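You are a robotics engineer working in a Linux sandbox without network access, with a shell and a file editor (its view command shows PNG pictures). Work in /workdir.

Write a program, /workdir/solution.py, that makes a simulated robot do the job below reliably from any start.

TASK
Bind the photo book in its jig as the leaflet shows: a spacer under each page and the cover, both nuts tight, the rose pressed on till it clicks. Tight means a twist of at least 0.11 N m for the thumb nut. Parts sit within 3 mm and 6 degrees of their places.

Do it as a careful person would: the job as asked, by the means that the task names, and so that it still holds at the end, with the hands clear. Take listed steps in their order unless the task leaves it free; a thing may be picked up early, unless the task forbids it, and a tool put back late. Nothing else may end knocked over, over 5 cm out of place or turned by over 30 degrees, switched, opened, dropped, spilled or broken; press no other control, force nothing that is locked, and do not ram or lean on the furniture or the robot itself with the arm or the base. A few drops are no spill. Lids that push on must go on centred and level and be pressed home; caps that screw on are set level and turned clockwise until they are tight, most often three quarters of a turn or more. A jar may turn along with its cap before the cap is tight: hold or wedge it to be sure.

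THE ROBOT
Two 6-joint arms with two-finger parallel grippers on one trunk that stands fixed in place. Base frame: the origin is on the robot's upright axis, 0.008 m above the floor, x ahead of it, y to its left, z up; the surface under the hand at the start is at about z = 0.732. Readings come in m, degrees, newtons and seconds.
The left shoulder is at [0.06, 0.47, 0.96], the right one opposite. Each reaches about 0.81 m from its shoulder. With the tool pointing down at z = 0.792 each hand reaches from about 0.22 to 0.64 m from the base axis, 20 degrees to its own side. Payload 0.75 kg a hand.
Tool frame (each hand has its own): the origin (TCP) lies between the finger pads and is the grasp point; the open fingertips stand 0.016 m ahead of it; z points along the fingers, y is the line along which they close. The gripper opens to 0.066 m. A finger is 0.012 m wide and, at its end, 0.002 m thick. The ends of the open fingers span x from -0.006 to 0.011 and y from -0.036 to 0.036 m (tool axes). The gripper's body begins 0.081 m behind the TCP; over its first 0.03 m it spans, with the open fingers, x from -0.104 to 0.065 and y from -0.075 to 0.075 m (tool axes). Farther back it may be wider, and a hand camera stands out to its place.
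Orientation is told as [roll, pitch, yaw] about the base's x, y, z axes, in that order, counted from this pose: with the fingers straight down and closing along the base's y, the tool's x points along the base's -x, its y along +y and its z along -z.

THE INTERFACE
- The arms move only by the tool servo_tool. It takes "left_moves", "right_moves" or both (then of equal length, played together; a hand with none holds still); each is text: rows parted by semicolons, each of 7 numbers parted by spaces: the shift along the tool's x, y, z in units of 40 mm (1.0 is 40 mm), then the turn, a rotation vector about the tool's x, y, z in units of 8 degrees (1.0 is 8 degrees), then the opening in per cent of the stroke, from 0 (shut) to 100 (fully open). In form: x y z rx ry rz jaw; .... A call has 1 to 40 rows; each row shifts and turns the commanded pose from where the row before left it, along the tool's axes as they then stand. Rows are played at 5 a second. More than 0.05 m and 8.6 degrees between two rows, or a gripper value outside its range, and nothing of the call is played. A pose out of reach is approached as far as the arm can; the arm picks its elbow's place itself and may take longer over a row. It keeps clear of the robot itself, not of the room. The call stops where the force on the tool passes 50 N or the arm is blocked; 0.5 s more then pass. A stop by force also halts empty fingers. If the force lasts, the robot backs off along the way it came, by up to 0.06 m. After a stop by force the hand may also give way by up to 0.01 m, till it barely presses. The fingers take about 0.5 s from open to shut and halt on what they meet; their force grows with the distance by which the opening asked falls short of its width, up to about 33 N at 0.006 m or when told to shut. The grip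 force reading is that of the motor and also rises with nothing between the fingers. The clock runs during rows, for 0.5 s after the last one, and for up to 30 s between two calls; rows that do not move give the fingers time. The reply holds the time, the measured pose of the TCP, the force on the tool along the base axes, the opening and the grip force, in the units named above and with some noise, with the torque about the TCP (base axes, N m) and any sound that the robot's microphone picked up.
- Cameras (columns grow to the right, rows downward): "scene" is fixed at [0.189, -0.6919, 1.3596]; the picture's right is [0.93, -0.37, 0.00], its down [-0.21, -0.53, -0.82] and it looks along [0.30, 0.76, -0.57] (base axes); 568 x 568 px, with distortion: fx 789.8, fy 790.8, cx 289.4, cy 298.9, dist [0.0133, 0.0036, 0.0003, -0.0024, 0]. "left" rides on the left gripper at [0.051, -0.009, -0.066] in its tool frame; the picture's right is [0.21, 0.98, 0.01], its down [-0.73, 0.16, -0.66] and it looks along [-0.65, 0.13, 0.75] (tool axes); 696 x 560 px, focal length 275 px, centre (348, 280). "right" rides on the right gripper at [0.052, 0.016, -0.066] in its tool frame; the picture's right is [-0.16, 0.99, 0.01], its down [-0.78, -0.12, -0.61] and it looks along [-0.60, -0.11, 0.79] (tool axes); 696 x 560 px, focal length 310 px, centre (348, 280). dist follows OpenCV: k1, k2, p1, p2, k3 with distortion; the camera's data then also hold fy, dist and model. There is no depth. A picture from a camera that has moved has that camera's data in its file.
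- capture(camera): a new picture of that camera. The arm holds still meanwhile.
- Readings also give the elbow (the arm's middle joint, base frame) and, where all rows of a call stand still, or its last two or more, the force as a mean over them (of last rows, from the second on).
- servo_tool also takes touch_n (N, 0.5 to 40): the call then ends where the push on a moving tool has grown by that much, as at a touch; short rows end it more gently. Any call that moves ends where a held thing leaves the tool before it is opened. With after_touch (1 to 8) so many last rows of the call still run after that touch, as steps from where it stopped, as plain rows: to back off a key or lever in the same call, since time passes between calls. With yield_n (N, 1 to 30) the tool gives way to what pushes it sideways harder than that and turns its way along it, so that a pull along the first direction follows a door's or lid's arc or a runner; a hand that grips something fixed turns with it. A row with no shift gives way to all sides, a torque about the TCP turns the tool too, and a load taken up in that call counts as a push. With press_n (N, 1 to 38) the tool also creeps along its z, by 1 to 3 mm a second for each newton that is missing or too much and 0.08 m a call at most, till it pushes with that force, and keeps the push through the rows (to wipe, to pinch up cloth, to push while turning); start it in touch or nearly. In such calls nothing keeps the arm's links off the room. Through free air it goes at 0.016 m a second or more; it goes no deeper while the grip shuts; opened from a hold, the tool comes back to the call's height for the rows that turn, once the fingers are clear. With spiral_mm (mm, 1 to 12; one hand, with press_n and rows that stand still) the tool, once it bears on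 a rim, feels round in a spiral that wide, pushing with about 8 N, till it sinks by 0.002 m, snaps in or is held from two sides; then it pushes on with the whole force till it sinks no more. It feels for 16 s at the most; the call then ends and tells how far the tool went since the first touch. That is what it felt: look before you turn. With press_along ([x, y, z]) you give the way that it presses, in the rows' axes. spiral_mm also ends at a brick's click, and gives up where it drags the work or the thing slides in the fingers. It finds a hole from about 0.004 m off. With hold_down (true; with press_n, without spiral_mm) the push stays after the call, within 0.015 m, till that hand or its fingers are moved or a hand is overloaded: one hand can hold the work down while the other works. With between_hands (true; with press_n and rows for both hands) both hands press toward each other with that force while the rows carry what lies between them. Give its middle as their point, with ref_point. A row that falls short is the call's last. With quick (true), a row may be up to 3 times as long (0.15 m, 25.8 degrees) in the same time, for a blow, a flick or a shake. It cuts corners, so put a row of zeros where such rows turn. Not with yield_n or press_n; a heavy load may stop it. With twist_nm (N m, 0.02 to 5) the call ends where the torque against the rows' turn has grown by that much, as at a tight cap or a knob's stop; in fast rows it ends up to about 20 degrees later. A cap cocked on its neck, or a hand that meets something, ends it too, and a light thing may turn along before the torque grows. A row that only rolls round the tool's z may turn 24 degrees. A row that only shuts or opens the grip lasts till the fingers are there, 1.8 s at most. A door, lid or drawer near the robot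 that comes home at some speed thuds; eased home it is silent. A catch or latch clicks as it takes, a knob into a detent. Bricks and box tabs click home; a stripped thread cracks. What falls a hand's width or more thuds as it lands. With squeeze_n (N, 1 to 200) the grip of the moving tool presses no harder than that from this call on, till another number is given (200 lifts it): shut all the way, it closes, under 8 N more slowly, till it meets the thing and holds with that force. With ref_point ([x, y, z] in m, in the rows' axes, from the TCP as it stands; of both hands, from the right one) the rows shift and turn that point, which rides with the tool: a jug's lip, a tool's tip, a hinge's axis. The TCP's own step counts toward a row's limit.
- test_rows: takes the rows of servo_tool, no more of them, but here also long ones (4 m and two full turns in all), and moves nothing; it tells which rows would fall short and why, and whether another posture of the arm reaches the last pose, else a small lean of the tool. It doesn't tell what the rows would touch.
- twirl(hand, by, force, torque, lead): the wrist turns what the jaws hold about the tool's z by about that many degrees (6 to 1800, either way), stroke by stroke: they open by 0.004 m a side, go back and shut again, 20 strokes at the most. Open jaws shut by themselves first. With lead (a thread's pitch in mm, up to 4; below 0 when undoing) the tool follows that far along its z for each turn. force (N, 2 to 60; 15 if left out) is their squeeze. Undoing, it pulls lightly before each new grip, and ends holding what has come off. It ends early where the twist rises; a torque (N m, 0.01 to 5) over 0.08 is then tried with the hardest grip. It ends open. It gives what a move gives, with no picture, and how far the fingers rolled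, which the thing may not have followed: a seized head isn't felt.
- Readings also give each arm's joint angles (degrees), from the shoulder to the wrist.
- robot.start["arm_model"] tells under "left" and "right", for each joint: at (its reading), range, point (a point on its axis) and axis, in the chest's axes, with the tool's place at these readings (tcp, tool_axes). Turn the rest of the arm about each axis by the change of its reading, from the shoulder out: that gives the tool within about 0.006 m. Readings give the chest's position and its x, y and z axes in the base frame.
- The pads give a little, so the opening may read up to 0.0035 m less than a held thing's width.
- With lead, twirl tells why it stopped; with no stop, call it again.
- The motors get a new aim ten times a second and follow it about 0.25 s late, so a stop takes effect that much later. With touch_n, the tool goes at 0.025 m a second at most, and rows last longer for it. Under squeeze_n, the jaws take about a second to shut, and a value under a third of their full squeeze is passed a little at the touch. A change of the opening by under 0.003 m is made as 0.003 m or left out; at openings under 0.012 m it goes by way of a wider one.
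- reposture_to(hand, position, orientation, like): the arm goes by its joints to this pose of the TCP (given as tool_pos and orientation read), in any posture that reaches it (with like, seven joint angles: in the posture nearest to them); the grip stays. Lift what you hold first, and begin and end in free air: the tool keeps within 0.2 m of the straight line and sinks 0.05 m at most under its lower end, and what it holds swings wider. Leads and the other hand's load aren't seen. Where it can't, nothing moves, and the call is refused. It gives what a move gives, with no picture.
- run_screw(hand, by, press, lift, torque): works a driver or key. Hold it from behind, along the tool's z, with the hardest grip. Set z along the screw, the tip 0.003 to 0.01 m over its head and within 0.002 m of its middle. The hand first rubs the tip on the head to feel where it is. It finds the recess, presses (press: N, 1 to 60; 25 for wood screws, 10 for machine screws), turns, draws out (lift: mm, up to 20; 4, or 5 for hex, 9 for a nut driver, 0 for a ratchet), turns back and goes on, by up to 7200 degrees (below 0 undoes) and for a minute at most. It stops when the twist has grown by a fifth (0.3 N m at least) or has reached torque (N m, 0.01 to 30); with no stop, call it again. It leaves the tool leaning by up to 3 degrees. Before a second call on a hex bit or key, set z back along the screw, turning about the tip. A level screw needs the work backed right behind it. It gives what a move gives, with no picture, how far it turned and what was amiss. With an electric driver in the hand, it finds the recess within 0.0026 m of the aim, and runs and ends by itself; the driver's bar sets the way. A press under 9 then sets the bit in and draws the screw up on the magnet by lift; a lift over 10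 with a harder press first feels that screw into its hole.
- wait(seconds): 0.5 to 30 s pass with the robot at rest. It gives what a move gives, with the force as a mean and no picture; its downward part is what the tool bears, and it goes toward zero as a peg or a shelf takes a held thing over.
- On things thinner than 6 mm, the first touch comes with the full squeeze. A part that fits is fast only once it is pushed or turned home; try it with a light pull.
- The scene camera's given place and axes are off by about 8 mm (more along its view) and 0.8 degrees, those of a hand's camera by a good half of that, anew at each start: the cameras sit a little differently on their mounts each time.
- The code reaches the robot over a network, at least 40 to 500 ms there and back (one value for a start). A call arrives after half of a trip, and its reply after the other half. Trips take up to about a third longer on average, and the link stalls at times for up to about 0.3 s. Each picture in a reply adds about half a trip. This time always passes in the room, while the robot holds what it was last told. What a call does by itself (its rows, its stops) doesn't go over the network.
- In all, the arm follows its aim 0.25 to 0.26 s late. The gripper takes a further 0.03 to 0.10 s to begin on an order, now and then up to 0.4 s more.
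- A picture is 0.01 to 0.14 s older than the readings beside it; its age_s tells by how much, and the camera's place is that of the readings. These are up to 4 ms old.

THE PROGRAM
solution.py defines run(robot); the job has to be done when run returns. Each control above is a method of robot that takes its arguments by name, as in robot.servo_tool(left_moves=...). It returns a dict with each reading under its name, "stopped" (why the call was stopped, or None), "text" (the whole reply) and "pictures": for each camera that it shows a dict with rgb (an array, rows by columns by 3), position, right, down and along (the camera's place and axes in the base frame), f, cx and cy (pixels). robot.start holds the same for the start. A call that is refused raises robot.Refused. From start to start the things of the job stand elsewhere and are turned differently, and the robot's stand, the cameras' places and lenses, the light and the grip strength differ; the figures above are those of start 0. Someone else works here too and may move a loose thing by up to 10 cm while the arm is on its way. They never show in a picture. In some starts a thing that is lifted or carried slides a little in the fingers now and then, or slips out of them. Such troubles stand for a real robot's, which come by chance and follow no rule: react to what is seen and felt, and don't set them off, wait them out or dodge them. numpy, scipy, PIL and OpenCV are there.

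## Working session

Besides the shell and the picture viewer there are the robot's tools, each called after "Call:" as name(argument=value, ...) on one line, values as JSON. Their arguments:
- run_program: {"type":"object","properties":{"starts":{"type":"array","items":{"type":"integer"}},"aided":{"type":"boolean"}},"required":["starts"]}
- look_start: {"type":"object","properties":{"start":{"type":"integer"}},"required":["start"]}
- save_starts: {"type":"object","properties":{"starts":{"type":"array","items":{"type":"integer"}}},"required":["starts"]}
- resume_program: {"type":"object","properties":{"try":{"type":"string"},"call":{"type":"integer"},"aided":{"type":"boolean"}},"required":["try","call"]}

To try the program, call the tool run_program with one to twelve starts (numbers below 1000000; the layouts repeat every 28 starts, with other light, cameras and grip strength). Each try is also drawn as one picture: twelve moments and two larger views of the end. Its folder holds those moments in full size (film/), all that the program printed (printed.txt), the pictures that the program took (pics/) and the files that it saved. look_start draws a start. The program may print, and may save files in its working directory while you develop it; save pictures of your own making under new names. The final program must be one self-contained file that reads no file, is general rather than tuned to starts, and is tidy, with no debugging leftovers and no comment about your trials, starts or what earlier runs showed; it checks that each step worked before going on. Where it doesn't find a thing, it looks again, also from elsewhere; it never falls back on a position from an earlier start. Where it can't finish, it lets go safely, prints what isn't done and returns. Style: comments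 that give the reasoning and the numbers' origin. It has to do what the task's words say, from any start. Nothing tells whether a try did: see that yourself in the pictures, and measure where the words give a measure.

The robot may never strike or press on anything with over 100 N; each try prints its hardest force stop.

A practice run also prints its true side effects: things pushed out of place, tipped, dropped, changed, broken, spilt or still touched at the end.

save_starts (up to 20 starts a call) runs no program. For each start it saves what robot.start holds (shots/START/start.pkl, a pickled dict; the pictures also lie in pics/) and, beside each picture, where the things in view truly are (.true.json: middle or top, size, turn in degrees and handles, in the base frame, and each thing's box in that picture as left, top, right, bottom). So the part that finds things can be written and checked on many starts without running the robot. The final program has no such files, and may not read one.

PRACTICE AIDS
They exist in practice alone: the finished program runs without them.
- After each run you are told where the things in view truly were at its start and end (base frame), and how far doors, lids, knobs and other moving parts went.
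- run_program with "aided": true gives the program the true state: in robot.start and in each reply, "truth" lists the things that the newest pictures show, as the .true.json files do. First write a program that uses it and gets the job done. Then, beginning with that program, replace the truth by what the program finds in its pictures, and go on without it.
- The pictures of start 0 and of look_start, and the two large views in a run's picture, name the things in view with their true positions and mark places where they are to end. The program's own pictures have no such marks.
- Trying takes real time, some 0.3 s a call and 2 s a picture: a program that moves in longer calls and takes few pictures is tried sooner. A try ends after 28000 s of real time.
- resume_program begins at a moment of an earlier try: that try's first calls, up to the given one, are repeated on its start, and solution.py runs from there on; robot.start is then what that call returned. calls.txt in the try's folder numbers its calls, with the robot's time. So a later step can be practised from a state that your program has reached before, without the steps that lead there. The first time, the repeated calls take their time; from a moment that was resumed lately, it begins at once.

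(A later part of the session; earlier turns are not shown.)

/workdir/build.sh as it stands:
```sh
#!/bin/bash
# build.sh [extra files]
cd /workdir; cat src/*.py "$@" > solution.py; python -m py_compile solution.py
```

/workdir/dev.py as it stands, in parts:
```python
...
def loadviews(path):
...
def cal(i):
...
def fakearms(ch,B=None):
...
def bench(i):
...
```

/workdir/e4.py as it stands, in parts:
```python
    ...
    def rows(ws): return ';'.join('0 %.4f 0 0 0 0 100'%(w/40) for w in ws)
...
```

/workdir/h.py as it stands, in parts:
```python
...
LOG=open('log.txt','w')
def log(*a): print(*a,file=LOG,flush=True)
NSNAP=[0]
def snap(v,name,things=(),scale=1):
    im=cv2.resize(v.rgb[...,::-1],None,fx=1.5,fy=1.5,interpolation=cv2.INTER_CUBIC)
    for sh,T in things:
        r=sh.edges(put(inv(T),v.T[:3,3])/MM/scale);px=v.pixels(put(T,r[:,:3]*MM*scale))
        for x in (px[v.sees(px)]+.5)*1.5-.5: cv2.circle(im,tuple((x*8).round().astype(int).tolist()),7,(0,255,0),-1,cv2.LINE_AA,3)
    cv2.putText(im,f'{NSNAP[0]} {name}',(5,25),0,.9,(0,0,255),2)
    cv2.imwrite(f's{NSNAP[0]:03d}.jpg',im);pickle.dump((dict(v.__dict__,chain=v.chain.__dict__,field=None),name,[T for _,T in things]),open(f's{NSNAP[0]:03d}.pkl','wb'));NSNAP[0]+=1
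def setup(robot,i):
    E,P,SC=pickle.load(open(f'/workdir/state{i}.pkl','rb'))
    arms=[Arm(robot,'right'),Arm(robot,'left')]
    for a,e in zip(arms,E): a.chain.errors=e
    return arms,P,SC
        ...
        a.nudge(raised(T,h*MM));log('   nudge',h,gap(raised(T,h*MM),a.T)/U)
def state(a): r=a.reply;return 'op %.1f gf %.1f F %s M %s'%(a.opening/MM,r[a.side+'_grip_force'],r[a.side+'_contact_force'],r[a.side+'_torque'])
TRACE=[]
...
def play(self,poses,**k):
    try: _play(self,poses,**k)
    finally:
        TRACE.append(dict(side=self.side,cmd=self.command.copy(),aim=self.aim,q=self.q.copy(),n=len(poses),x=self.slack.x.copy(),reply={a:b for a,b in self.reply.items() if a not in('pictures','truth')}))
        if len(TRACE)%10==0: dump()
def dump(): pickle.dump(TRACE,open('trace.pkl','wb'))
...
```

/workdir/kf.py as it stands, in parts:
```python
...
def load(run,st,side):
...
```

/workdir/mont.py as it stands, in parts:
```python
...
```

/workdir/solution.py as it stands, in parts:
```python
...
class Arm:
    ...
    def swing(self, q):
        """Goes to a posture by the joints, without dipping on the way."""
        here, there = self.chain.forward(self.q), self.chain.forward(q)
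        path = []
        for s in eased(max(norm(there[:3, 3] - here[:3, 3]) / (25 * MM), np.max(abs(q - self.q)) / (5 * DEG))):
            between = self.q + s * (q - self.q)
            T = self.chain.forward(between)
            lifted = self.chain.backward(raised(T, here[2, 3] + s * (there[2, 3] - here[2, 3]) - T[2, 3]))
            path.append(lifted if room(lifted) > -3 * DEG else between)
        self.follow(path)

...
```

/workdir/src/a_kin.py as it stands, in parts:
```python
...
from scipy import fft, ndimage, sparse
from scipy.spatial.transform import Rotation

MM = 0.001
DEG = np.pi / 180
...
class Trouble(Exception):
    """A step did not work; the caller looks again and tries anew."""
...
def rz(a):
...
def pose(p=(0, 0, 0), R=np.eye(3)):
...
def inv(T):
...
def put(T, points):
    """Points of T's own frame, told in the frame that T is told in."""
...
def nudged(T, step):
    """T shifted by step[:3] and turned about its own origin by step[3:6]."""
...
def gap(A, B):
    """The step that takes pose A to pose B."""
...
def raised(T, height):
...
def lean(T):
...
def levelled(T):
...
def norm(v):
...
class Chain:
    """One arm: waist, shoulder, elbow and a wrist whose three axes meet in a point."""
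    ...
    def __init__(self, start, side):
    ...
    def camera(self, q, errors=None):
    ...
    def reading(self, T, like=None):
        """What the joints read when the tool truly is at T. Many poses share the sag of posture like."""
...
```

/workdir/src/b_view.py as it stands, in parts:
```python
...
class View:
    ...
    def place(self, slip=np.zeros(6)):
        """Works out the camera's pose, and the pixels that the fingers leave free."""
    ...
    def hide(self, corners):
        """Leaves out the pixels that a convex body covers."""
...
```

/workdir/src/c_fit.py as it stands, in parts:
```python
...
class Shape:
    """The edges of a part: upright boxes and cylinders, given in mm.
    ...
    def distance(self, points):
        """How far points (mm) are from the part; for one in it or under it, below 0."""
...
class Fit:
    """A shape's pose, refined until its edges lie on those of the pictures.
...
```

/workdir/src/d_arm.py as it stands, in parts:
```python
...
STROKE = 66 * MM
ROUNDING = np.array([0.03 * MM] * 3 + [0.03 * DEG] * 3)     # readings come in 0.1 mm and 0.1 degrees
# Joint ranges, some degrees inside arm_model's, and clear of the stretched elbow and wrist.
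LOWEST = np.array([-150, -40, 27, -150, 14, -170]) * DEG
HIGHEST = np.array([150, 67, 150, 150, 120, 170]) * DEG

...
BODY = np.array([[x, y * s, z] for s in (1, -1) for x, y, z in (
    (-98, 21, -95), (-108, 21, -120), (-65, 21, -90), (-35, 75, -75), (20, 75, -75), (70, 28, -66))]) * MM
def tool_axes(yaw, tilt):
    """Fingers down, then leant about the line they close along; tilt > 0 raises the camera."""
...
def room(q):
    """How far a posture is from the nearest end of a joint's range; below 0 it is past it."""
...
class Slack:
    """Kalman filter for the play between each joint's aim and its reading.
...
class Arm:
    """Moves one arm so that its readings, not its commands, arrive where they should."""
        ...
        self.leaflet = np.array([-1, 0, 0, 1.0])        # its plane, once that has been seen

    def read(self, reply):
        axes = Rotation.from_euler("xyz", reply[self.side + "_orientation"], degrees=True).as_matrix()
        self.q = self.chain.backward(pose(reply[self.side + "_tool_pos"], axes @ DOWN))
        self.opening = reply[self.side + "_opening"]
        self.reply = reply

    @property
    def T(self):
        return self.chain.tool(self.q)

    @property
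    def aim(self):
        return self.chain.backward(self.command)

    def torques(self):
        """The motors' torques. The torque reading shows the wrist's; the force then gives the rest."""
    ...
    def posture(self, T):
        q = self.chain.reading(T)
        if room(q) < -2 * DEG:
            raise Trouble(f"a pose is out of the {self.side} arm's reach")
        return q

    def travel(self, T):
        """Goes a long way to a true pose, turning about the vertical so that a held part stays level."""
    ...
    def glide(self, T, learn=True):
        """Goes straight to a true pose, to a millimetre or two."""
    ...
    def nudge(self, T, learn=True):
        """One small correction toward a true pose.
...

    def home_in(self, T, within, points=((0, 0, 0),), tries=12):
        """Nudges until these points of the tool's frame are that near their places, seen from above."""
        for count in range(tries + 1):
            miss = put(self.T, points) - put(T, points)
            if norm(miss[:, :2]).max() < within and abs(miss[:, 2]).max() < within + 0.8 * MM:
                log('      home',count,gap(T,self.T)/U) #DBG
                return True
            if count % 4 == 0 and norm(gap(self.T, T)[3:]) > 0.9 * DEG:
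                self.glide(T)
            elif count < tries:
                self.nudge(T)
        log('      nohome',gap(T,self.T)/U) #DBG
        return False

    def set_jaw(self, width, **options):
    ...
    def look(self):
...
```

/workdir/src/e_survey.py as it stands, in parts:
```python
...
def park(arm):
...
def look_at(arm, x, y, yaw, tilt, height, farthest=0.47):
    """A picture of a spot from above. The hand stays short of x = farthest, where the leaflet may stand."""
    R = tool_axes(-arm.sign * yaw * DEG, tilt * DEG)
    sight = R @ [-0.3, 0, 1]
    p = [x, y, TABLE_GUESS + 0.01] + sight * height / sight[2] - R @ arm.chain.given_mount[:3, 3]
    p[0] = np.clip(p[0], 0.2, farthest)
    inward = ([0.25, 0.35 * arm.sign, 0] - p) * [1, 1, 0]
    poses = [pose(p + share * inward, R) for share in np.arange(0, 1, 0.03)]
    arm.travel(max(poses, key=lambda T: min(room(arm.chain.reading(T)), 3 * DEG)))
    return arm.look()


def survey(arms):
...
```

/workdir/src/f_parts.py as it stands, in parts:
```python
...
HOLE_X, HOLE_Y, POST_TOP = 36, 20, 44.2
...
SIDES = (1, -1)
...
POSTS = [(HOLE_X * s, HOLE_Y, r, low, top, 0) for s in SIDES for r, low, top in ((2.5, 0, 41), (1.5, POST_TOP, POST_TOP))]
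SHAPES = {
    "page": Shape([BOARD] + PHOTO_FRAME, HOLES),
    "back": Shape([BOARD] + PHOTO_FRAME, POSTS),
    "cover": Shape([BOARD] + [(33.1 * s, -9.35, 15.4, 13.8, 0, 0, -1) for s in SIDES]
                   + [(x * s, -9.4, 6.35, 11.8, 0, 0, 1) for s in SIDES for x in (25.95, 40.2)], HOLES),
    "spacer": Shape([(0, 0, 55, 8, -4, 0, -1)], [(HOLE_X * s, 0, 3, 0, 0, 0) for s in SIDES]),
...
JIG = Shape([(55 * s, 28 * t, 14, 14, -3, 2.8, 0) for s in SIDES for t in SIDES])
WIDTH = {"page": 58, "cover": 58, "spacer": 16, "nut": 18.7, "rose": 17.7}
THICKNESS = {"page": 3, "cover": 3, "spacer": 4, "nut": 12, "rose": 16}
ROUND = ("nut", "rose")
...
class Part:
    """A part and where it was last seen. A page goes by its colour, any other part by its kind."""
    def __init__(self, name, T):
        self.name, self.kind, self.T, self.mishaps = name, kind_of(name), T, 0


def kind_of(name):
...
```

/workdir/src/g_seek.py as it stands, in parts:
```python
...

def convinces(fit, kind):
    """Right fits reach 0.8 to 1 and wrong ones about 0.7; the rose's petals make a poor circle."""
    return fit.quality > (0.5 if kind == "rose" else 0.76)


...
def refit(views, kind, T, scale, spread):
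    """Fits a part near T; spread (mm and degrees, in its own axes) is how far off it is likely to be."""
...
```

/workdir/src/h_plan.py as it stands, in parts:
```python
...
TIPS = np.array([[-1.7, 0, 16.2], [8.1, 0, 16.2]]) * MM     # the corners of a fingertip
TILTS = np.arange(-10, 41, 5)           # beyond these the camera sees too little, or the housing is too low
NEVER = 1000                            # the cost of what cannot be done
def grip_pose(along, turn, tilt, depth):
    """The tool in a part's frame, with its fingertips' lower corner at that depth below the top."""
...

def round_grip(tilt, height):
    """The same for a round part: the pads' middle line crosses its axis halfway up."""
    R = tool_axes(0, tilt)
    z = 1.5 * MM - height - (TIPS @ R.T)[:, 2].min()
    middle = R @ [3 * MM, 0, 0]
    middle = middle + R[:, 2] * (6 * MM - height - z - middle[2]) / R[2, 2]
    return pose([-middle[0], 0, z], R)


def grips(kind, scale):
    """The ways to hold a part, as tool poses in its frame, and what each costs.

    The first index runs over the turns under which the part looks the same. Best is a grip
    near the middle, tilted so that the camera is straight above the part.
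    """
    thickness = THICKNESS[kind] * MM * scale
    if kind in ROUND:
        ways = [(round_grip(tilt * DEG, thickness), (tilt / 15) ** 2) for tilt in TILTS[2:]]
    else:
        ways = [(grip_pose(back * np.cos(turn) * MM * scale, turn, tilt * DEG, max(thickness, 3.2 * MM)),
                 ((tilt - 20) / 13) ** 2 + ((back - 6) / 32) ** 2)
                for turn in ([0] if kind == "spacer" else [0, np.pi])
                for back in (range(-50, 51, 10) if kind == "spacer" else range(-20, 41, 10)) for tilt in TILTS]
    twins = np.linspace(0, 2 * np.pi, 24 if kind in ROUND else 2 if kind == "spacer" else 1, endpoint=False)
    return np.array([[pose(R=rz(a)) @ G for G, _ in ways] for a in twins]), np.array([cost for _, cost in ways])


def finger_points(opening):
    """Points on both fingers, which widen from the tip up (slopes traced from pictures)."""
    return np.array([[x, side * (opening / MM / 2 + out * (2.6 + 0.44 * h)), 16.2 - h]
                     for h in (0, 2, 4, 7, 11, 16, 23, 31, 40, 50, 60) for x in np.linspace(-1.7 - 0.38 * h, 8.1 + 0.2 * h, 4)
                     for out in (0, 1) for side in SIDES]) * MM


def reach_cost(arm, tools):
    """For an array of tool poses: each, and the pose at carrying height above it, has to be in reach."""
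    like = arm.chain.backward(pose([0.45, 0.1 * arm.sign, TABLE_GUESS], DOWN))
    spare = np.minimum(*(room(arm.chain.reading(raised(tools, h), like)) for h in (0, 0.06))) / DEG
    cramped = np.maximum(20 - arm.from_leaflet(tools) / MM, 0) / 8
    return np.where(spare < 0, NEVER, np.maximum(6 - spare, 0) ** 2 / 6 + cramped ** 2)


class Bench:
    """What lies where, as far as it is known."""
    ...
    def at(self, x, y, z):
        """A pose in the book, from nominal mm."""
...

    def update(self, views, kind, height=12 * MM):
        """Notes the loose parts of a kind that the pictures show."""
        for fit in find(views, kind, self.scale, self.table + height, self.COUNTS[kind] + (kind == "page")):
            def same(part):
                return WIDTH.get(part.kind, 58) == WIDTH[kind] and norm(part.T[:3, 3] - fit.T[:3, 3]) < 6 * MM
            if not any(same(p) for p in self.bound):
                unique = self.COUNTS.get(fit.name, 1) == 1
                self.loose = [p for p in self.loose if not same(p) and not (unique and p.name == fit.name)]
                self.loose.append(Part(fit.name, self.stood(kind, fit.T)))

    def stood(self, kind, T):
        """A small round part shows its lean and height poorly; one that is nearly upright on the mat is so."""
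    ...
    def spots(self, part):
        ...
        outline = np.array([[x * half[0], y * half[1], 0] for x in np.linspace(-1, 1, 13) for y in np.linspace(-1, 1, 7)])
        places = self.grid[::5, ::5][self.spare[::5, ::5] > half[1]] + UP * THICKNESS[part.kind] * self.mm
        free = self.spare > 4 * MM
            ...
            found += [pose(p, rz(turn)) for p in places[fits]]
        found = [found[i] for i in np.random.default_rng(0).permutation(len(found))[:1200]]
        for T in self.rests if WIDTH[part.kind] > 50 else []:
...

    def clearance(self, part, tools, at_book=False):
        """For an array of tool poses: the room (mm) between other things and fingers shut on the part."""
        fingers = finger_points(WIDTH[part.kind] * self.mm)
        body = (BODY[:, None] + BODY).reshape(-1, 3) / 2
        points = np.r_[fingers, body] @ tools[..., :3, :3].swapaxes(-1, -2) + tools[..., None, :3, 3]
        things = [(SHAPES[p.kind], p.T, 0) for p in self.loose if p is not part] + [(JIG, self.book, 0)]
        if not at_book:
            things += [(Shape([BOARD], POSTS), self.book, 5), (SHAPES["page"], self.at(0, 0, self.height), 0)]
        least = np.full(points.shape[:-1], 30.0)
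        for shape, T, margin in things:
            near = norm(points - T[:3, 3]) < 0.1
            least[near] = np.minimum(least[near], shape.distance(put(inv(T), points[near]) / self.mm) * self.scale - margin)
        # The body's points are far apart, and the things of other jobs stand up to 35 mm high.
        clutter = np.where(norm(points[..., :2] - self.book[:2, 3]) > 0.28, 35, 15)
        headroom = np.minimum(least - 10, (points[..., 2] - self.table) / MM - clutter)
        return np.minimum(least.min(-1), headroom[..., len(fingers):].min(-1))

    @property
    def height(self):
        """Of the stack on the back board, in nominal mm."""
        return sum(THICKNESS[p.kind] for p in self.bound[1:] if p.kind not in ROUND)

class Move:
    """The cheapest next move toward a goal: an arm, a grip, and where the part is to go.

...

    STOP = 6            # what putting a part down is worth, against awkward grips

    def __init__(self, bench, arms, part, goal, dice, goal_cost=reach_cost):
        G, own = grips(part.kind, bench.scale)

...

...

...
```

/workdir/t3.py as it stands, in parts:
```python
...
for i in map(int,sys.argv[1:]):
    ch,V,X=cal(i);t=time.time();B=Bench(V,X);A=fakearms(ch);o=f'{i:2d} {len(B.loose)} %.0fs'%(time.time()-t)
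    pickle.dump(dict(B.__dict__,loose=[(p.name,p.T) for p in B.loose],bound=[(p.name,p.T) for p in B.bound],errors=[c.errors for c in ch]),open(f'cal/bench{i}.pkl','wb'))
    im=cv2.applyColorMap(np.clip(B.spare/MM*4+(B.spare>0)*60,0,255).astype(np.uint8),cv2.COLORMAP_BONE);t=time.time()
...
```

View /workdir/v/a.png

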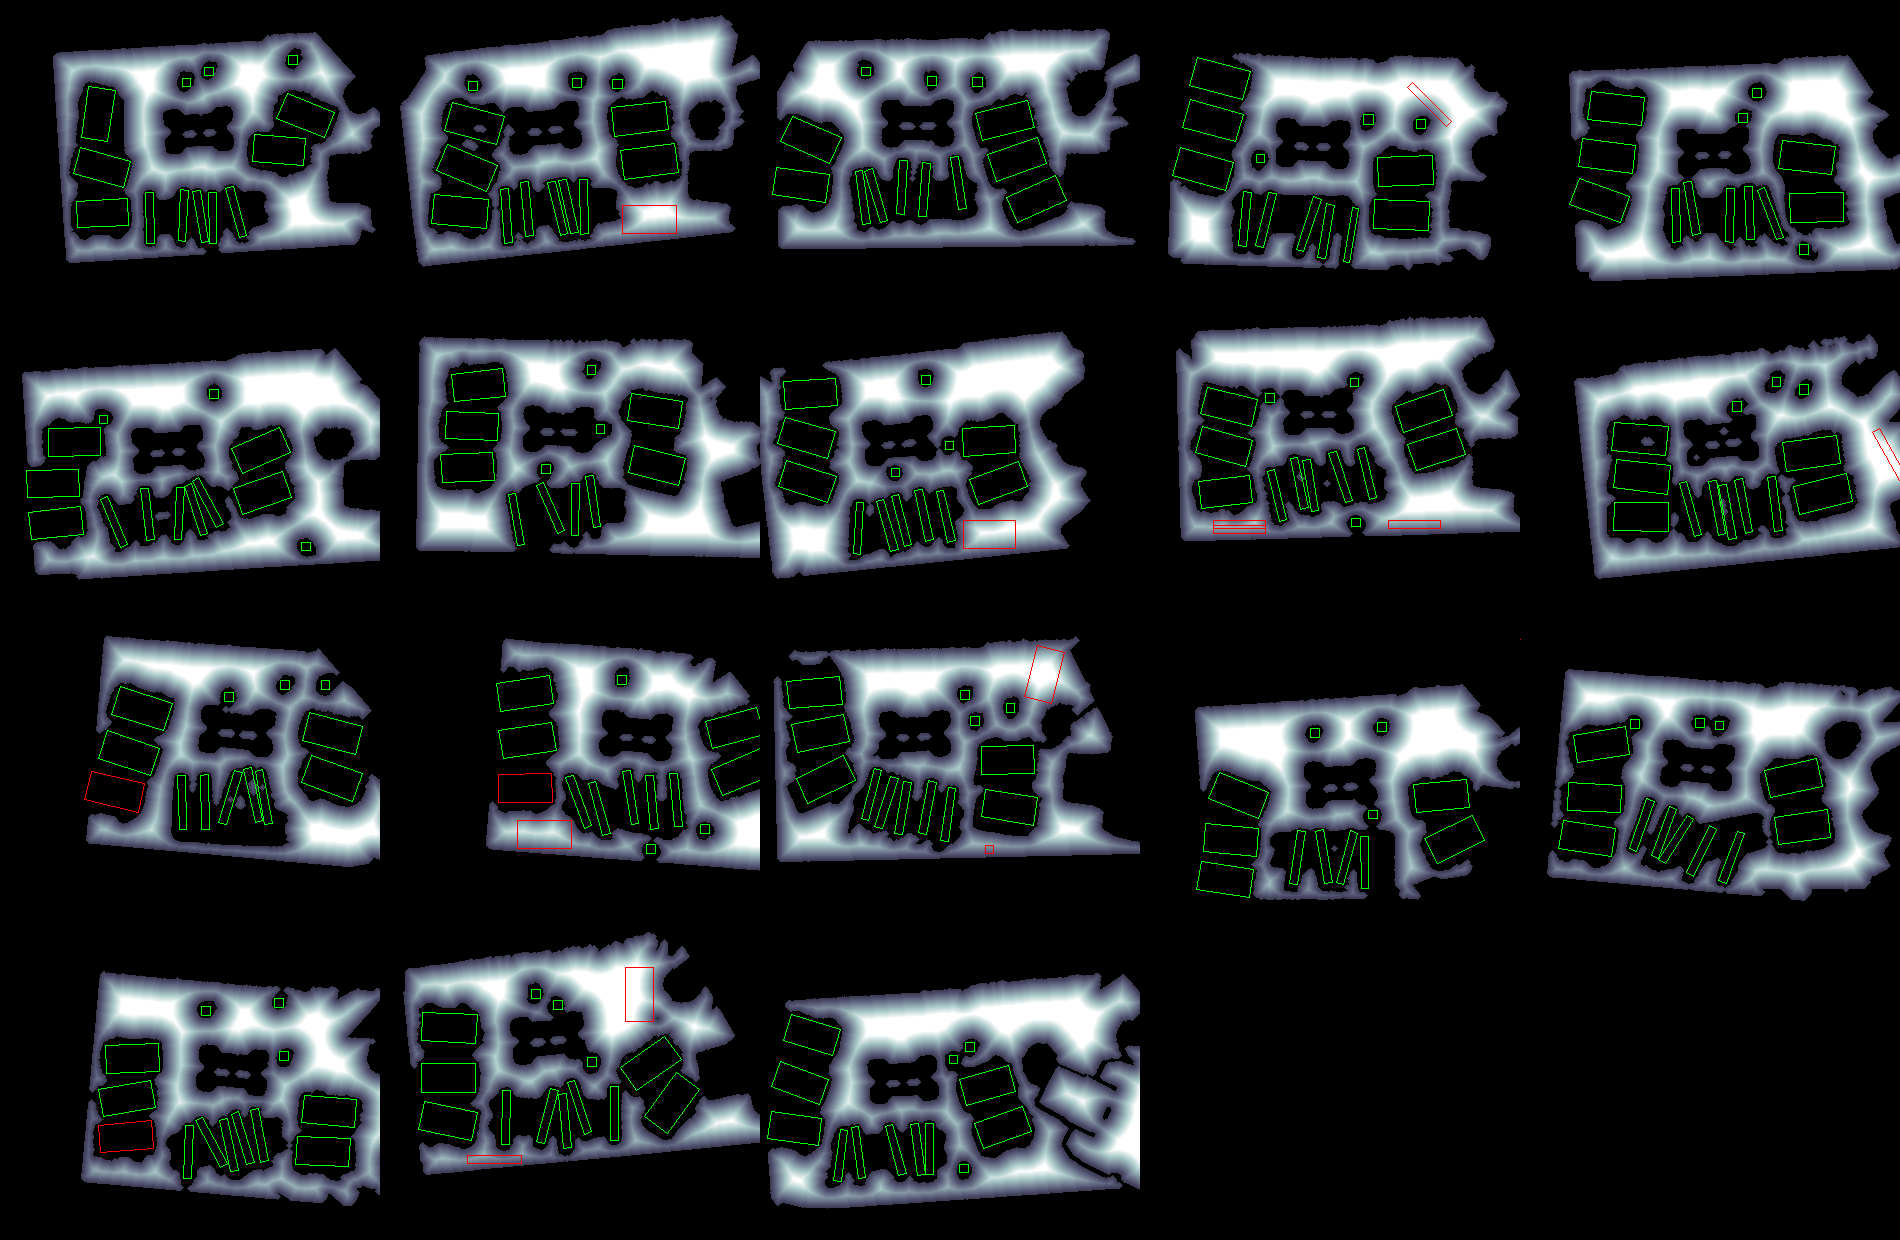

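```bash
cd /workdir && cat > t.py <<'E'
from dev import *
for i,name in ((0,'rose'),(2,'nut'),(7,'nut'),(16,'nut'),(10,'nut'),(10,'pink')):
    ch,V=loadviews(f'cal/{i}.pkl');B=bench(i);A=fakearms(ch)
    for k in range(5): B.bound+=[Part('spacer',B.book),Part('pink',B.book)]
    for p in B.loose:
        if p.name!=name or p.T[0,3]<.55: continue
        for a in A:
            d=norm((p.T[:3,3]-a.chain.shoulder)[:2])
            if d>.73: continue
            o=f'{i} {name} {p.T[:3,3]/MM} {a.side} d{d:.3f} e{a.chain.errors[1]/DEG:.1f}'
            for tilt in (30,35,40,45):
                Gs=np.array([pose(R=rz(y*DEG))@round_grip(tilt*DEG,THICKNESS[p.kind]*B.mm) for y in range(0,360,10)] if p.kind in ROUND else [grip_pose(u*MM,f,tilt*DEG,.003) for u in range(-40,41,10) for f in(0,np.pi)])
                q=np.array([a.chain.reading(p.T@G) for G in Gs]);r=room(q)/DEG;k=r.argmax();c=B.clearance(p,p.T@Gs);up=a.chain.reading(raised(p.T@Gs[k],.06))
                o+=f'\n     t{tilt} q{(q[k]/DEG)[[1,2,4]].round(0)} up{(up/DEG)[[1,2,4]].round(0)} c{c[k]:.0f} bestclear r{np.where(c>3,r,-99).max():.0f}'*(tilt>30)
            print(o)
E
python t.py
```

```text
0 rose [574.25 -13.24 747.99] right d0.688 e-0.1
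     t35 q[63. 53. 28.] up[57. 54. 34.] c-2 bestclear r-1
     t40 q[62. 59. 21.] up[55. 60. 26.] c-14 bestclear r-16
     t45 q[62. 61. 20.] up[54. 63. 24.] c-10 bestclear r-99
0 rose [574.25 -13.24 747.99] left d0.706 e-0.0
     t35 q[69. 42. 37.] up[62. 43. 42.] c6 bestclear r-2
     t40 q[66. 50. 27.] up[59. 52. 32.] c1 bestclear r-1
     t45 q[64. 57. 18.] up[57. 59. 22.] c-3 bestclear r-99
2 nut [575.05 -75.94 760.69] right d0.648 e0.1
     t35 q[54. 68. 28.] up[47. 68. 34.] c14 bestclear r13
     t40 q[55. 69. 31.] up[48. 69. 35.] c1 bestclear r-16
     t45 q[54. 73. 28.] up[47. 74. 31.] c-17 bestclear r-99
2 nut [577.78  14.54 760.69] right d0.709 e0.1
     t35 q[68. 40. 39.] up[62. 40. 44.] c-1 bestclear r-9
     t40 q[64. 49. 28.] up[58. 50. 34.] c-4 bestclear r-16
     t45 q[62. 56. 19.] up[56. 57. 24.] c-34 bestclear r-99
2 nut [577.78  14.54 760.69] left d0.690 e0.0
     t35 q[62. 52. 32.] up[56. 52. 37.] c-4 bestclear r-6
     t40 q[60. 59. 22.] up[53. 60. 28.] c-11 bestclear r-16
     t45 q[60. 61. 23.] up[53. 62. 27.] c-14 bestclear r-99
7 nut [599.76  26.78 755.51] left d0.698 e-0.1
     t35 q[64. 47. 33.] up[58. 48. 38.] c-19 bestclear r-4
     t40 q[62. 55. 23.] up[55. 56. 29.] c-33 bestclear r-9
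     t45 q[62. 57. 24.] up[55. 58. 28.] c-35 bestclear r-99
16 nut [611.61  46.4  753.84] left d0.695 e0.1
     t35 q[64. 49. 30.] up[58. 49. 35.] c-2 bestclear r-0
     t40 q[62. 56. 20.] up[55. 57. 26.] c-9 bestclear r-15
     t45 q[62. 59. 19.] up[55. 60. 24.] c-21 bestclear r-99
16 nut [588.4    3.24 753.84] right d0.709 e-0.1
     t35 q[69. 40. 36.] up[63. 41. 42.] c-21 bestclear r-15
     t40 q[66. 49. 26.] up[59. 50. 31.] c-19 bestclear r-16
     t45 q[64. 56. 17.] up[57. 58. 22.] c-20 bestclear r-99
16 nut [588.4    3.24 753.84] left d0.705 e0.1
     t35 q[67. 42. 33.] up[61. 43. 39.] c-21 bestclear r-15
     t40 q[64. 51. 23.] up[58. 52. 28.] c-26 bestclear r-15
     t45 q[64. 53. 22.] up[57. 55. 26.] c-26 bestclear r-99
10 nut [584.72 -98.77 739.13] right d0.643 e0.7
     t35 q[56. 68. 30.] up[49. 69. 35.] c-22 bestclear r-1
     t40 q[56. 72. 26.] up[48. 74. 30.] c-23 bestclear r-0
     t45 q[56. 75. 25.] up[48. 77. 27.] c-25 bestclear r-99
10 nut [ 608.77 -211.03  739.13] right d0.607 e0.7
     t35 q[52. 76. 33.] up[45. 77. 38.] c9 bestclear r15
     t40 q[52. 79. 32.] up[45. 81. 35.] c-2 bestclear r-16
     t45 q[53. 82. 32.] up[45. 84. 34.] c-29 bestclear r-99
10 pink [561.77  75.37 738.54] left d0.638 e0.2
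     t35 q[77. 23. 78.] up[70. 26. 82.] c8 bestclear r-10
     t40 q[77. 24. 78.] up[70. 28. 81.] c-5 bestclear r-99
     t45 q[79. 23. 79.] up[71. 29. 81.] c-18 bestclear r-99
```

```bash
cd /workdir && python - <<'E'
s=open('src/d_arm.py').read()
s=s.replace('''# Joint ranges, some degrees inside arm_model's, and clear of the stretched elbow and wrist.
LOWEST = np.array([-150, -40, 27, -150, 14, -170]) * DEG
HIGHEST = np.array([150, 67, 150, 150, 120, 170]) * DEG''','''# Joint ranges, a little inside arm_model's, and clear of the stretched elbow and wrist.
LOWEST = np.array([-150, -40, 24, -150, 12, -172]) * DEG
HIGHEST = np.array([150, 69, 150, 150, 122, 172]) * DEG''')
s=s.replace("if room(q) < -2 * DEG:","if room(q) < -1 * DEG:")
open('src/d_arm.py','w').write(s)
s=open('src/e_survey.py').read().replace("3 * DEG)))","5 * DEG)))");open('src/e_survey.py','w').write(s)
s=open('src/a_kin.py').read().replace("from scipy.spatial.transform","from scipy.spatial import ConvexHull\nfrom scipy.spatial.transform");open('src/a_kin.py','w').write(s)
s=open('src/h_plan.py').read()
s=s[:s.index('def round_grip')]+'''def grips(kind, scale):
    """The ways to hold a part, as tool poses in its frame, and what each costs.

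    The first index runs over the turns under which the part looks the same. Best is a deep
    grip, near the middle, square to the part, and on a flat part tilted so that the camera is
    straight above it. Shallow and skewed grips gain a centimetre or two of reach.
    """
    mm = MM * scale
    if kind in ROUND:
        ways = [(grip_pose(0, 0, tilt * DEG, (THICKNESS[kind] - short) * mm), (tilt / 15) ** 2 + short - 2)
                for short in (2, 7) for tilt in TILTS[2:]]
    else:
        ways = [(grip_pose(back * np.cos(turn) * mm, turn + skew * DEG, tilt * DEG, max(THICKNESS[kind] * mm, 3.2 * MM)),
                 ((tilt - 20) / 13) ** 2 + ((back - 6) / 32) ** 4 + abs(skew))
                for turn in ([0] if kind == "spacer" else [0, np.pi]) for back in range(-50, 51, 10) for tilt in TILTS
                for skew in ((-12, 0, 12) if back >= 40 and tilt >= 20 and kind != "spacer" else [0])]
    twins = np.linspace(0, 2 * np.pi, 48 if kind in ROUND else 2 if kind == "spacer" else 1, endpoint=False)
    return np.array([pose(R=rz(a)) @ [G for G, _ in ways] for a in twins]), np.array([cost for _, cost in ways])


'''+s[s.index('def finger_points'):]
s=s.replace("np.maximum(6 - spare, 0) ** 2 / 6","np.maximum(7 - spare, 0) ** 2 / 8")
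old=s[s.index('    def clearance('):s.index('    @property\n    def height')]
new='''    def clearance(self, part, tools, at_book=False):
        """For an array of tool poses: the room (mm) between other things and a hand shut on the part."""
        things = [(SHAPES[p.kind], p.T) for p in self.loose + ([] if at_book else self.bound) if p is not part]
        things.append((JIG, self.book))
        fingers = finger_points(WIDTH[part.kind] * self.mm) @ tools[..., :3, :3].swapaxes(-1, -2) + tools[..., None, :3, 3]
        least = np.full(fingers.shape[:-1], 20.0)
        for shape, T in things:
            outline = put(T, shape.rows[:, :3] * self.mm)
            near = np.all((fingers > outline.min(0) - [0.02, 0.02, 1]) & (fingers < outline.max(0) + 0.02), -1)
            least[near] = np.minimum(least[near], shape.distance(put(inv(T), fingers[near]) / self.mm) * self.scale)
        # The body has to pass over the book, the rests (17 mm high with their boards) and,
        # farther out, the things of other jobs (up to 35 mm).
        tops = np.vstack([put(p.T, SHAPES[p.kind].rows[::3, :3] * self.mm) for p in self.bound[:1] + self.bound[-3:]])
        tops = (tops - tools[..., None, :3, 3]) @ tools[..., :3, :3]
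        faces = np.unique(ConvexHull(BODY).equations.round(5), axis=0)
        over_book = (tops @ faces[:, :3].T + faces[:, 3]).max(-1).min(-1) / MM - 2
        body = BODY @ tools[..., :3, :3].swapaxes(-1, -2) + tools[..., None, :3, 3]
        over_rest = (body[..., 2] - self.table) / MM - np.where(norm(body[..., :2] - self.book[:2, 3]) > 0.28, 35, 17)
        return np.min([least.min(-1), over_book, over_rest.min(-1)], 0)

'''
s=s.replace(old,new)
s=s[:s.index('    def __init__(self, bench, arms, part, goal, dice')]+'''    def __init__(self, bench, arms, part, goal, dice):
        G, own = grips(part.kind, bench.scale)

        def costs(T):
            table = np.array([reach_cost(arm, T @ G) for arm in arms])
            usable = table.min(0) < NEVER
            spare = bench.clearance(part, T @ G[usable], T is goal)
            table[:, usable] += np.where(spare < 2.5, NEVER, np.maximum(7 - spare, 0) ** 2 / 3)
            return table

        taking, leaving = costs(part.T), costs(goal)
        first = taking.min(1) + own + dice.random((len(arms), len(own))) * 2 * part.mishaps     # vary what failed
        last = leaving.min(1) + own
        total, self.to, self.stop = first + last, goal, False
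        spots = bench.spots(part) if first.min() + self.STOP + 2 * last.min() < min(total.min(), NEVER) else []
        if len(spots):
            there = np.stack([reach_cost(arm, spots[:, None, None] @ G[::1 + len(G) // 12]).min(1) for arm in arms], 1) + own
            onward = self.STOP + (there + last).min((1, 2))
            last = np.minimum(last, (there + onward[:, None, None]).min(0))
            for k in np.argsort((first + there).min((1, 2)) + (there + last).min((1, 2)))[np.arange(12) ** 2 % len(spots)]:
                exact = costs(spots[k])
                via = first + exact.min(1) + own + self.STOP + (exact.min(1) + own + last).min()
                if via.min() < total.min():
                    total, self.to, self.stop, leaving = via, spots[k], True, exact
        a, g = np.unravel_index(total.argmin(), total.shape)
        self.part, self.arm, self.cost = part, arms[a], total[a, g]
        self.grip = G[taking[a, :, g].argmin(), g]
        # Of the turns under which the part looks the same, the one that suits the arm there.
        self.twin = G[leaving[a, :, g].argmin(), g] @ inv(self.grip)


'''
s=s.replace("STOP = 6 ","STOP = 12")
s=s.replace("self.spare[::5, ::5] > half[1]]","self.spare[::5, ::5] > max(half[1], 22 * MM)]").replace("[:1200]]","[:500]]")
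open('src/h_plan.py','w').write(s)
s=open('t3.py').read()
s=s.replace("ch,V,X=cal(i);t=time.time();B=Bench(V,X);","ch,V=loadviews(f'cal/{i}.pkl');t=time.time();B=bench(i);").replace("    pickle.dump(","    #pickle.dump(")
open('t4.py','w').write(s)
E
export OMP_NUM_THREADS=1; (python t4.py 0 1 2 3 4 5 6 7 8 >o1 2>&1 & python t4.py 9 10 11 12 13 14 15 16 17 >o2 2>&1; wait); cat o1 o2
```

```text
 0 13 0s sR0 pR0 sR0 bL1 sR0 yL0 sR0 gR0 sR0 cL0 nR2 nR8 rR12 1s
 1 13 0s sL0 pR2 sL0 bR9 sL0 yL0 sL1000 gL0 sL0 cL0 nL0 nR4 rR8 1s
 2 13 0s sL0 pL0 sL0 bR2 sL0 yL0 sL0 gR1 sL0 cR1 nR13 nL14 rL2 1s
 3 13 0s sR0 pL0 sL0 bR0 sL0 yR0 sR0 gL0 sR1000 cL0 nR5 nR0 rL0 1s
 4 13 0s sR0 pL0 sR0 bR0 sR0 yL0 sR0 gL0 sR0 cR0 nR1 nR0 rR1 1s
 5 13 0s sL0 pR0 sL0 bL0 sL0 yR0 sL0 gL0 sR0 cL0 nR6 nR1 rL0 1s
 6 12 0s sR1 pL0 sR1 bL0 sR1 yR0 sR1 gL0 s? cR0 nL2 nR11 rR2 1s
 7 13 0s sL0 pL0 sL0 bL0 sL0 yR12>L0 sL0 gL0 sL0 cL0 nL0 nL25 rL2 2s
 8 13 0s sL10 pL2 sR16 bR4 sR10 yR4 sL23>L5 gL2 sL5 cL1 nL4 nR8 rL4 11s
 9 13 0s sR0 pR0 sR0 bR0 sR0 yL0 sR36>R0 gL0 sR0 cL0 nR2 nR2 rR1 10s
10 13 0s sR0 pR49>R0 sR0 bR0 sR0 yR0 sR1000 gR2 sR0 cL13>R1 nR1 nR19 rR0 3s
11 13 0s sR0 pR0 sR0 bR0 sR0 yL14>R0 sR0 gL12>R0 sR0 cR0 nR0 nR0 rR5 3s
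12 13 0s sL0 pR18>R6 sL0 bL0 sL0 yL2 sL0 gL0 sL0 cL0 nR13>L0 nR8 rR7 6s
13 12 0s sR0 pL0 sR0 bL0 sR0 yR0 sR0 gR0 s? cL0 nR0 nL4 rR0 1s
14 13 0s sR0 pL0 sR0 bR0 sL0 yR0 sR0 gL0 sL0 cL0 nL0 nR6 rR2 1s
15 13 0s sR0 pR0 sR0 bL12>R0 sR0 yL9 sR0 gR0 sR0 cR0 nR0 nR0 rR6 2s
16 13 0s sL1 pR22>R10 sL1 bL0 sL0 yR7 sL2 gL0 sR14>L0 cL0 nL15 nR1006 rR6 7s
17 13 0s sL0 pL0 sL0 bL0 sL0 yL0 sL0 gL0 sL0 cR0 nL0 nR4 rR4 1s
```

```bash
cd /workdir && cat > src/i_hand.py <<'E'
# ---------------------------------------------------------------------------- handling

CARRY = 60 * MM                         # above the table; the posts end 47 mm above it


class Hand:
    """What one arm does with the parts: each step is watched by its own camera."""

    def __init__(self, arm, bench):
        self.arm, self.bench = arm, bench
        self.part = self.hold = None    # what it holds, and that part's pose in the tool's frame

    def size(self, table, part=None):
        return table[(part or self.part).kind] * self.bench.mm

    def aloft(self, T):
        """T at the height where the fingertips and what they hold clear everything."""
        low = put(T, TIPS)
        if self.part:
            low = np.r_[low, put(T @ self.hold, SHAPES[self.part.kind].rows[:, :3] * self.bench.mm)]
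        return raised(T, self.bench.table + CARRY - low[:, 2].min())

    def rise(self):
        here = self.arm.T
        if self.aloft(here)[2, 3] > here[2, 3] + 4 * MM:
            self.arm.glide(self.aloft(here))

    def holding(self):
        """The opening reads up to 3.5 mm less than a held part's width; a skewed grip is wider."""
        return self.part is not None and self.arm.jaw == 0 and abs(self.arm.opening - self.size(WIDTH)) < 6 * MM

    def see_hold(self):
        """Measures how the part sits in the fingers, since it may slide at any time."""
        view = self.arm.look()
        if not self.holding():
            raise Trouble("the part is not in the fingers")
        kind = self.part.kind
        fit = refit([view], kind, view.tool @ self.hold, self.bench.scale, [2, 1.5, 1.5, 1.5, 3, 1.5])
        log('    hold',gap(view.tool@self.hold,fit.T)/U,'q%.2f'%fit.quality,'op%.1f'%(self.arm.opening/MM));snap(view,'hold',[(SHAPES[kind],fit.T)],self.bench.scale) #DBG
        if not convinces(fit, kind, 0.1):
            raise Trouble("the part cannot be made out in the fingers")
        self.hold, self.part.T = inv(view.tool) @ fit.T, fit.T
        view.hide(put(fit.T, SHAPES[kind].rows[:, :3] * self.bench.mm))
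        return view

    def see_part(self, part):
        """Measures a loose part from close by, and its neighbours as well."""
        view, bench = self.arm.look(), self.bench
        for other in [p for p in bench.loose if norm(p.T[:3, 3] - part.T[:3, 3]) < 0.05]:
            fit = refit([view], other.kind, other.T, bench.scale, [2, 2, 1, 1, 1, 1.5])
            log('    see',other.name,other is part,gap(other.T,fit.T)/U,'q%.2f'%fit.quality) #DBG
            if other is part: snap(view,'see',[(SHAPES[part.kind],fit.T)],bench.scale) #DBG
            if convinces(fit, other.kind):
                other.T = bench.stood(other.kind, fit.T)
            elif other is part:
                part.lost = True
                raise Trouble("the part is no longer where it was")

    def pick(self, part, grip):
        arm, bench = self.arm, self.bench
        width = self.size(WIDTH, part)
        arm.jaw = min(width + 30 * MM, STROKE)
        arm.travel(self.aloft(part.T @ grip))
        self.see_part(part)
        spare = bench.clearance(part, part.T @ grip) * MM
        if spare < 1.5 * MM:
            raise Trouble("there is no room for the fingers")
        play = min(max(spare / 2, 1.6 * MM), (STROKE - width) / 2)      # between each pad and the part
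        arm.jaw = width + 2 * play
        arm.glide(raised(part.T @ grip, self.size(THICKNESS, part) + 12 * MM))
        self.see_part(part)
        arm.home_in(raised(part.T @ grip, put(grip, TIPS)[:, 2].min() * -1 + 3 * MM), play / 3, TIPS)
        if not arm.home_in(part.T @ grip, max(play / 2, 1.2 * MM), TIPS, 6, 0.7 * MM):
            if arm.T[2, 3] - (part.T @ grip)[2, 3] > 1.5 * MM:
                raise Trouble("the fingers did not get down beside the part")
        self.part, self.hold, self.origin = part, inv(arm.T) @ part.T, part.T
        arm.set_jaw(0, squeeze_n=200)
        self.hold[1, 3] = inv(grip)[1, 3]               # the fingers centre it
        log('    shut',state(arm)) #DBG
        if not self.holding():
            raise Trouble("the fingers did not close on the part")
        self.rise()
        self.see_hold()

    def lower(self, T):
        """Lowers the held part to T in short steps, and gives up where something holds it up."""
        arm, held_up = self.arm, 0
        tool = T @ inv(self.hold)
        while (left := arm.T[2, 3] - tool[2, 3]) > 0.8 * MM:
            arm.nudge(raised(tool, max(left - 8 * MM, 0)), learn=False)
            log('      lower',gap(tool,arm.T)/U) #DBG
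            held_up = held_up + 1 if arm.T[2, 3] - tool[2, 3] > left - 1.5 * MM else 0
            if held_up == 3:
                break
        return arm.T[2, 3] - tool[2, 3]

    def let_go(self):
        """Opens only a little at first: a page's frame is 7 mm from the spacer."""
        arm = self.arm
        arm.set_jaw(arm.opening + 5.5 * MM)
        self.part.T, self.part = arm.T @ self.hold, None
        self.rise()
        arm.set_jaw(STROKE)

    def put_down(self, T):
        arm, part = self.arm, self.part
        arm.travel(self.aloft(T @ inv(self.hold)))
        self.see_hold()
        arm.glide(raised(T @ inv(self.hold), 10 * MM))
        self.lower(T)
        self.let_go()
        self.see_part(part)

    def see_book(self, view):
        """The book lies loose in its jig, so the posts are measured before each part goes on."""
        bench = self.bench
        board = [p for p in bench.bound if p.kind in ("back", "page", "cover")][-1]
        for other in bench.bound[bench.bound.index(board) + 1:]:
            view.hide(put(other.T, SHAPES[other.kind].rows[:, :3] * bench.mm))
        level = [0.4 * MM, 0.1 * DEG, 0.1 * DEG]
        rough = Fit([view], SHAPES[board.kind], board.T, bench.scale, [2 * MM, 2 * MM, *level, DEG, 1e-4], (2.5, 1.5, 1, 0.7))
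        # A board has 0.4 mm of play on the posts.
        bare = Shape([], [(x, y, r, max(low, bench.height), top, 0) for x, y, r, low, top, _ in POSTS])
        fine = Fit([view], bare, rough.T @ inv(board.T) @ bench.book, bench.scale,
                   [0.3 * MM, 0.3 * MM, 0.1 * MM, *level[1:], 0.4 * DEG, 1e-4], (1, 0.7))
        log('    book',gap(board.T,rough.T)/U,'q%.2f'%rough.quality,(gap(bench.book,fine.T)/U)[[0,1,5]],'q%.2f'%fine.quality,'%.2f'%fine.seen);snap(view,'book',[(SHAPES[board.kind],rough.T),(bare,fine.T)],bench.scale) #DBG
        if rough.quality < 0.5:
            raise Trouble("the book cannot be made out")
        bench.shift_book(levelled(fine.T))

    def thread(self, place):
        """Sets a flat part's holes over the posts and lowers it to its place (nominal mm in the book)."""
        arm, bench = self.arm, self.bench
        kind = self.part.kind
        holes = np.array([[HOLE_X * s, HOLE_Y - place[1], 0] for s in SIDES]) * bench.mm

        def tool(height):
            return raised(bench.at(*place[:2], POST_TOP + THICKNESS[kind]), height) @ inv(self.hold)

        for _ in range(3):
            # From in front and to one side, neither the part nor the fingers hide the posts.
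            grip = inv(self.hold)
            aside = [-np.sign(grip[0, 0]) * 58 * MM - grip[0, 3], -(place[1] + 24) * MM, 0]
            arm.travel(self.aloft(nudged(tool(0), np.r_[bench.book[:3, :3] @ aside, 0, 0, 0])))
            self.see_book(self.see_hold())
            arm.glide(tool(10 * MM))
            for _ in range(3):
                self.see_hold()
                arm.home_in(tool(2.5 * MM), 0.6 * MM, put(self.hold, holes))
                # The posts' tips are tapered over 3 mm. Past that, the part is either on or held up.
                for depth in (2.5, 5.5, 7, 7):
                    if arm.T[2, 3] > tool(-4 * MM)[2, 3]:
                        arm.nudge(tool(-depth * MM), learn=False)
                        log('      in',depth,gap(tool(0),arm.T)/U) #DBG
                    if arm.T[2, 3] > tool((4 - depth) * MM)[2, 3]:
                        break
                self.see_hold()
                if put(arm.T @ self.hold, holes)[:, 2].max() < (tool(-3 * MM) @ self.hold)[2, 3]:
                    self.lower(bench.at(*place))
                    self.let_go()
                    return
                log('    MISSED') #DBG
                arm.glide(tool(8 * MM))
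        raise Trouble("the holes did not find the posts")


E
cat > src/k_job.py <<'E'
# --------------------------------------------------------------------------------- job

class Job:
    """Takes the steps in order, and after any trouble looks how things stand and tries again."""

    def __init__(self, arms, bench):
        self.arms, self.bench = arms, bench
        self.hands = {arm: Hand(arm, bench) for arm in arms}
        self.dice = np.random.default_rng(0)

    def use(self, arm):
        for other in self.arms:
            if other is not arm:
                park(other)
        return self.hands[arm]

    def look_round(self, spot):
        """Close pictures of a spot from several sides, by the nearer arm."""
        arm = min(self.arms, key=lambda a: norm(a.chain.shoulder - spot))
        self.use(arm)
        arm.jaw = STROKE
        views = []
        for dx, dy, yaw in ((-0.05, 0, -20), (0, 0.05, -90), (0.03, -0.02, -130), (-0.02, -0.05, -70)):
            x, y = spot[:2] + [dx, dy * arm.sign] + self.dice.normal(size=2) * 0.01
            views.append(look_at(arm, x, y, yaw, 25, 0.17, self.bench.book[0, 3] + 0.07))
        return views

    def search(self, name):
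        """Looks where the part or its like were last seen, and failing that over the whole bench."""
        bench, kind = self.bench, kind_of(name)
        for part in [p for p in bench.loose if p.name == name and p.lost]:
            bench.loose.remove(part)
            bench.update(self.look_round(part.T[:3, 3]), kind)
        if not any(p.name == name for p in bench.loose):
            bench.update(survey(self.arms), kind)

    def seated(self, hand, name, place):
        """Whether a picture shows the part in its place. The task allows 3 mm and 6 degrees."""
        kind, goal = kind_of(name), self.bench.at(*place)
        view = hand.arm.look()
        fit = refit([view], kind, goal, self.bench.scale, [1, 1, 2, 1.5, 1.5, 1])
        log('    seated',gap(goal,fit.T)/U,'q%.2f'%fit.quality);snap(view,'seated',[(SHAPES[kind],fit.T)],self.bench.scale) #DBG
        return convinces(fit, kind, 0.1) and norm(gap(goal, fit.T)[:3]) < 2.5 * MM and lean(fit.T) < 5 * DEG

    def mount(self, name, place):
        bench = self.bench
        for _ in range(8):
            try:
                self.search(name)
                moves = [Move(bench, self.arms, p, bench.at(*place), self.dice) for p in bench.loose if p.name == name]
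                move = min(moves, key=lambda m: m.cost, default=None)
                if move is None or move.cost >= NEVER:
                    raise Trouble("no way")
                log(name,move.arm.side,'cost %.1f'%move.cost,'STOP'*move.stop,move.part.T[:3,3]/MM,'tilt %.0f'%(180-lean(move.grip)/DEG),'u %.0f'%(move.grip[0,3]/MM),'t',move.arm.reply['t']) #DBG
                hand = self.use(move.arm)
                move.part.mishaps += 1
                hand.pick(move.part, move.grip)
                hand.hold, hand.origin = hand.hold @ inv(move.twin), hand.origin @ inv(move.twin)
                if move.stop:
                    hand.put_down(move.to)
                    move.part.mishaps = 0
                    continue
                hand.thread(place)
                move.part.lost = True
                if not self.seated(hand, name, place):
                    raise Trouble("the part does not sit in its place")
                bench.loose.remove(move.part)
                bench.bound.append(Part(name, bench.at(*place)))
                return True
            except Trouble as trouble:
                print(f"{name}: {trouble}")
                log('  TROUBLE',trouble) #DBG
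                self.recover()
        return False

    def recover(self):
        for hand in self.hands.values():
            part = hand.part
            try:
                hand.rise()
                if hand.holding():
                    hand.put_down(hand.origin)
            except Trouble as trouble:
                print(trouble)
            if hand.part:
                hand.let_go()
                part.lost = True


E
python - <<'E'
s=open('/workdir/src/g_seek.py').read()
s=s.replace("def convinces(fit, kind):","def convinces(fit, kind, allowance=0):").replace("return fit.quality > (0.5","return fit.quality + allowance > (0.5")
open('/workdir/src/g_seek.py','w').write(s)
s=open('/workdir/src/f_parts.py').read()
s=s.replace("        self.name, self.kind, self.T, self.mishaps = name, kind_of(name), T, 0\n","        self.name, self.kind, self.T = name, kind_of(name), T\n        self.lost, self.mishaps = False, 0\n")
open('/workdir/src/f_parts.py','w').write(s)
s=open('/workdir/src/d_arm.py').read()
s=s.replace("tries=12):","tries=12, height=1.5 * MM):").replace("abs(miss[:, 2]).max() < within + 0.8 * MM","abs(miss[:, 2].mean()) < height")
s=s.replace("if count % 4 == 0 and norm","if count % 4 == 1 and norm")
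open('/workdir/src/d_arm.py','w').write(s)
s=open('/workdir/src/h_plan.py').read()
s=s.replace('''    def update(self''','''    def shift_book(self, T):
        for part in self.bound:
            part.T = T @ inv(self.book) @ part.T
        self.book = T

    def update(self''')
open('/workdir/src/h_plan.py','w').write(s)
s=open('/workdir/h.py').read()
s=s[:s.index('def setup')]+'''def setup(robot):
    arms=[Arm(robot,'right'),Arm(robot,'left')]
    K=pickle.load(open('/workdir/cal/keys.pkl','rb'));i=min(K,key=lambda i:norm(K[i]-np.r_[robot.start['left_tool_pos'],robot.start['right_tool_pos']]));log('start',i)
    B=Bench.__new__(Bench);B.__dict__.update(pickle.load(open(f'/workdir/cal/bench{i}.pkl','rb')))
    B.loose=[Part(*p) for p in B.loose];B.bound=[Part(*p) for p in B.bound]
    for a,e in zip(arms,B.errors): a.chain.errors=e
    for a in arms[::-1]:
        park(a)
        for y,t in((40,10),(-40,20),(0,0)): a.travel(pose([.33+y/1000,a.sign*.3,.95+t/500],tool_axes(y*DEG,t*DEG)))
        park(a)
    return arms,B
def save(job,name):
    B=job.bench;log('SAVED',name,'t',max(a.reply['t'] for a in job.arms))
    pickle.dump((dict(B.__dict__,loose=[(p.name,p.T) for p in B.loose],bound=[(p.name,p.T) for p in B.bound]),[(dict(a.__dict__,robot=None,chain=None,slack=None,reply={k:v for k,v in a.reply.items() if k!='pictures'}),a.chain.__dict__,a.slack.__dict__) for a in job.arms]),open(name+'.pkl','wb'))
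def restore(robot,path):
    b,A=pickle.load(open(path,'rb'));B=Bench.__new__(Bench);B.__dict__.update(b);B.loose=[Part(*p) for p in B.loose];B.bound=[Part(*p) for p in B.bound];arms=[]
    for d,c,s in A:
        a=Arm.__new__(Arm);a.__dict__.update(d);a.robot=robot;a.chain=Chain.__new__(Chain);a.chain.__dict__.update(c);a.slack=Slack();a.slack.__dict__.update(s);arms.append(a)
    return Job(arms,B)
'''+s[s.index('def state'):]
s=s.replace("pickle.dump((dict(v.__dict__,chain=v.chain.__dict__,field=None),name,[T for _,T in things])","pickle.dump((dict(v.__dict__,chain=v.chain.__dict__,field=None),name,[T for _,T in things],scale)").replace("NSNAP[0]+=1","log('        #',NSNAP[0]) if 0 else 0;NSNAP[0]+=1").replace("def log(*a): print(*a,file=LOG,flush=True)","def log(*a): print('%3d'%NSNAP[0],*a,file=LOG,flush=True)").replace("len(TRACE)%10","len(TRACE)%50")
open('/workdir/h.py','w').write(s)
E
cat > e8.py <<'E'
def run(robot):
    arms,B=setup(robot);job=Job(arms,B)
    for n,name in enumerate(['spacer','pink','spacer','blue','spacer','yellow','spacer','green','spacer','cover']):
        k=kind_of(name)
        if not job.mount(name,(0,HOLE_Y*(k=='spacer'),B.height+THICKNESS[k])): print('gave up at',n);break
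    else: print('stack done')
    save(job,'stack');dump()
E
./build.sh h.py e8.py; python - <<'E'
import pickle,numpy as np
K={}
for i in range(18):
    s=pickle.load(open(f'/workdir/shots/{i}/start.pkl','rb'));K[i]=np.r_[s['left_tool_pos'],s['right_tool_pos']]
pickle.dump(K,open('/workdir/cal/keys.pkl','wb'));print(min(np.linalg.norm(K[i]-K[j]) for i in K for j in K if i<j))
E
```

```text
0.03658469625403495
```

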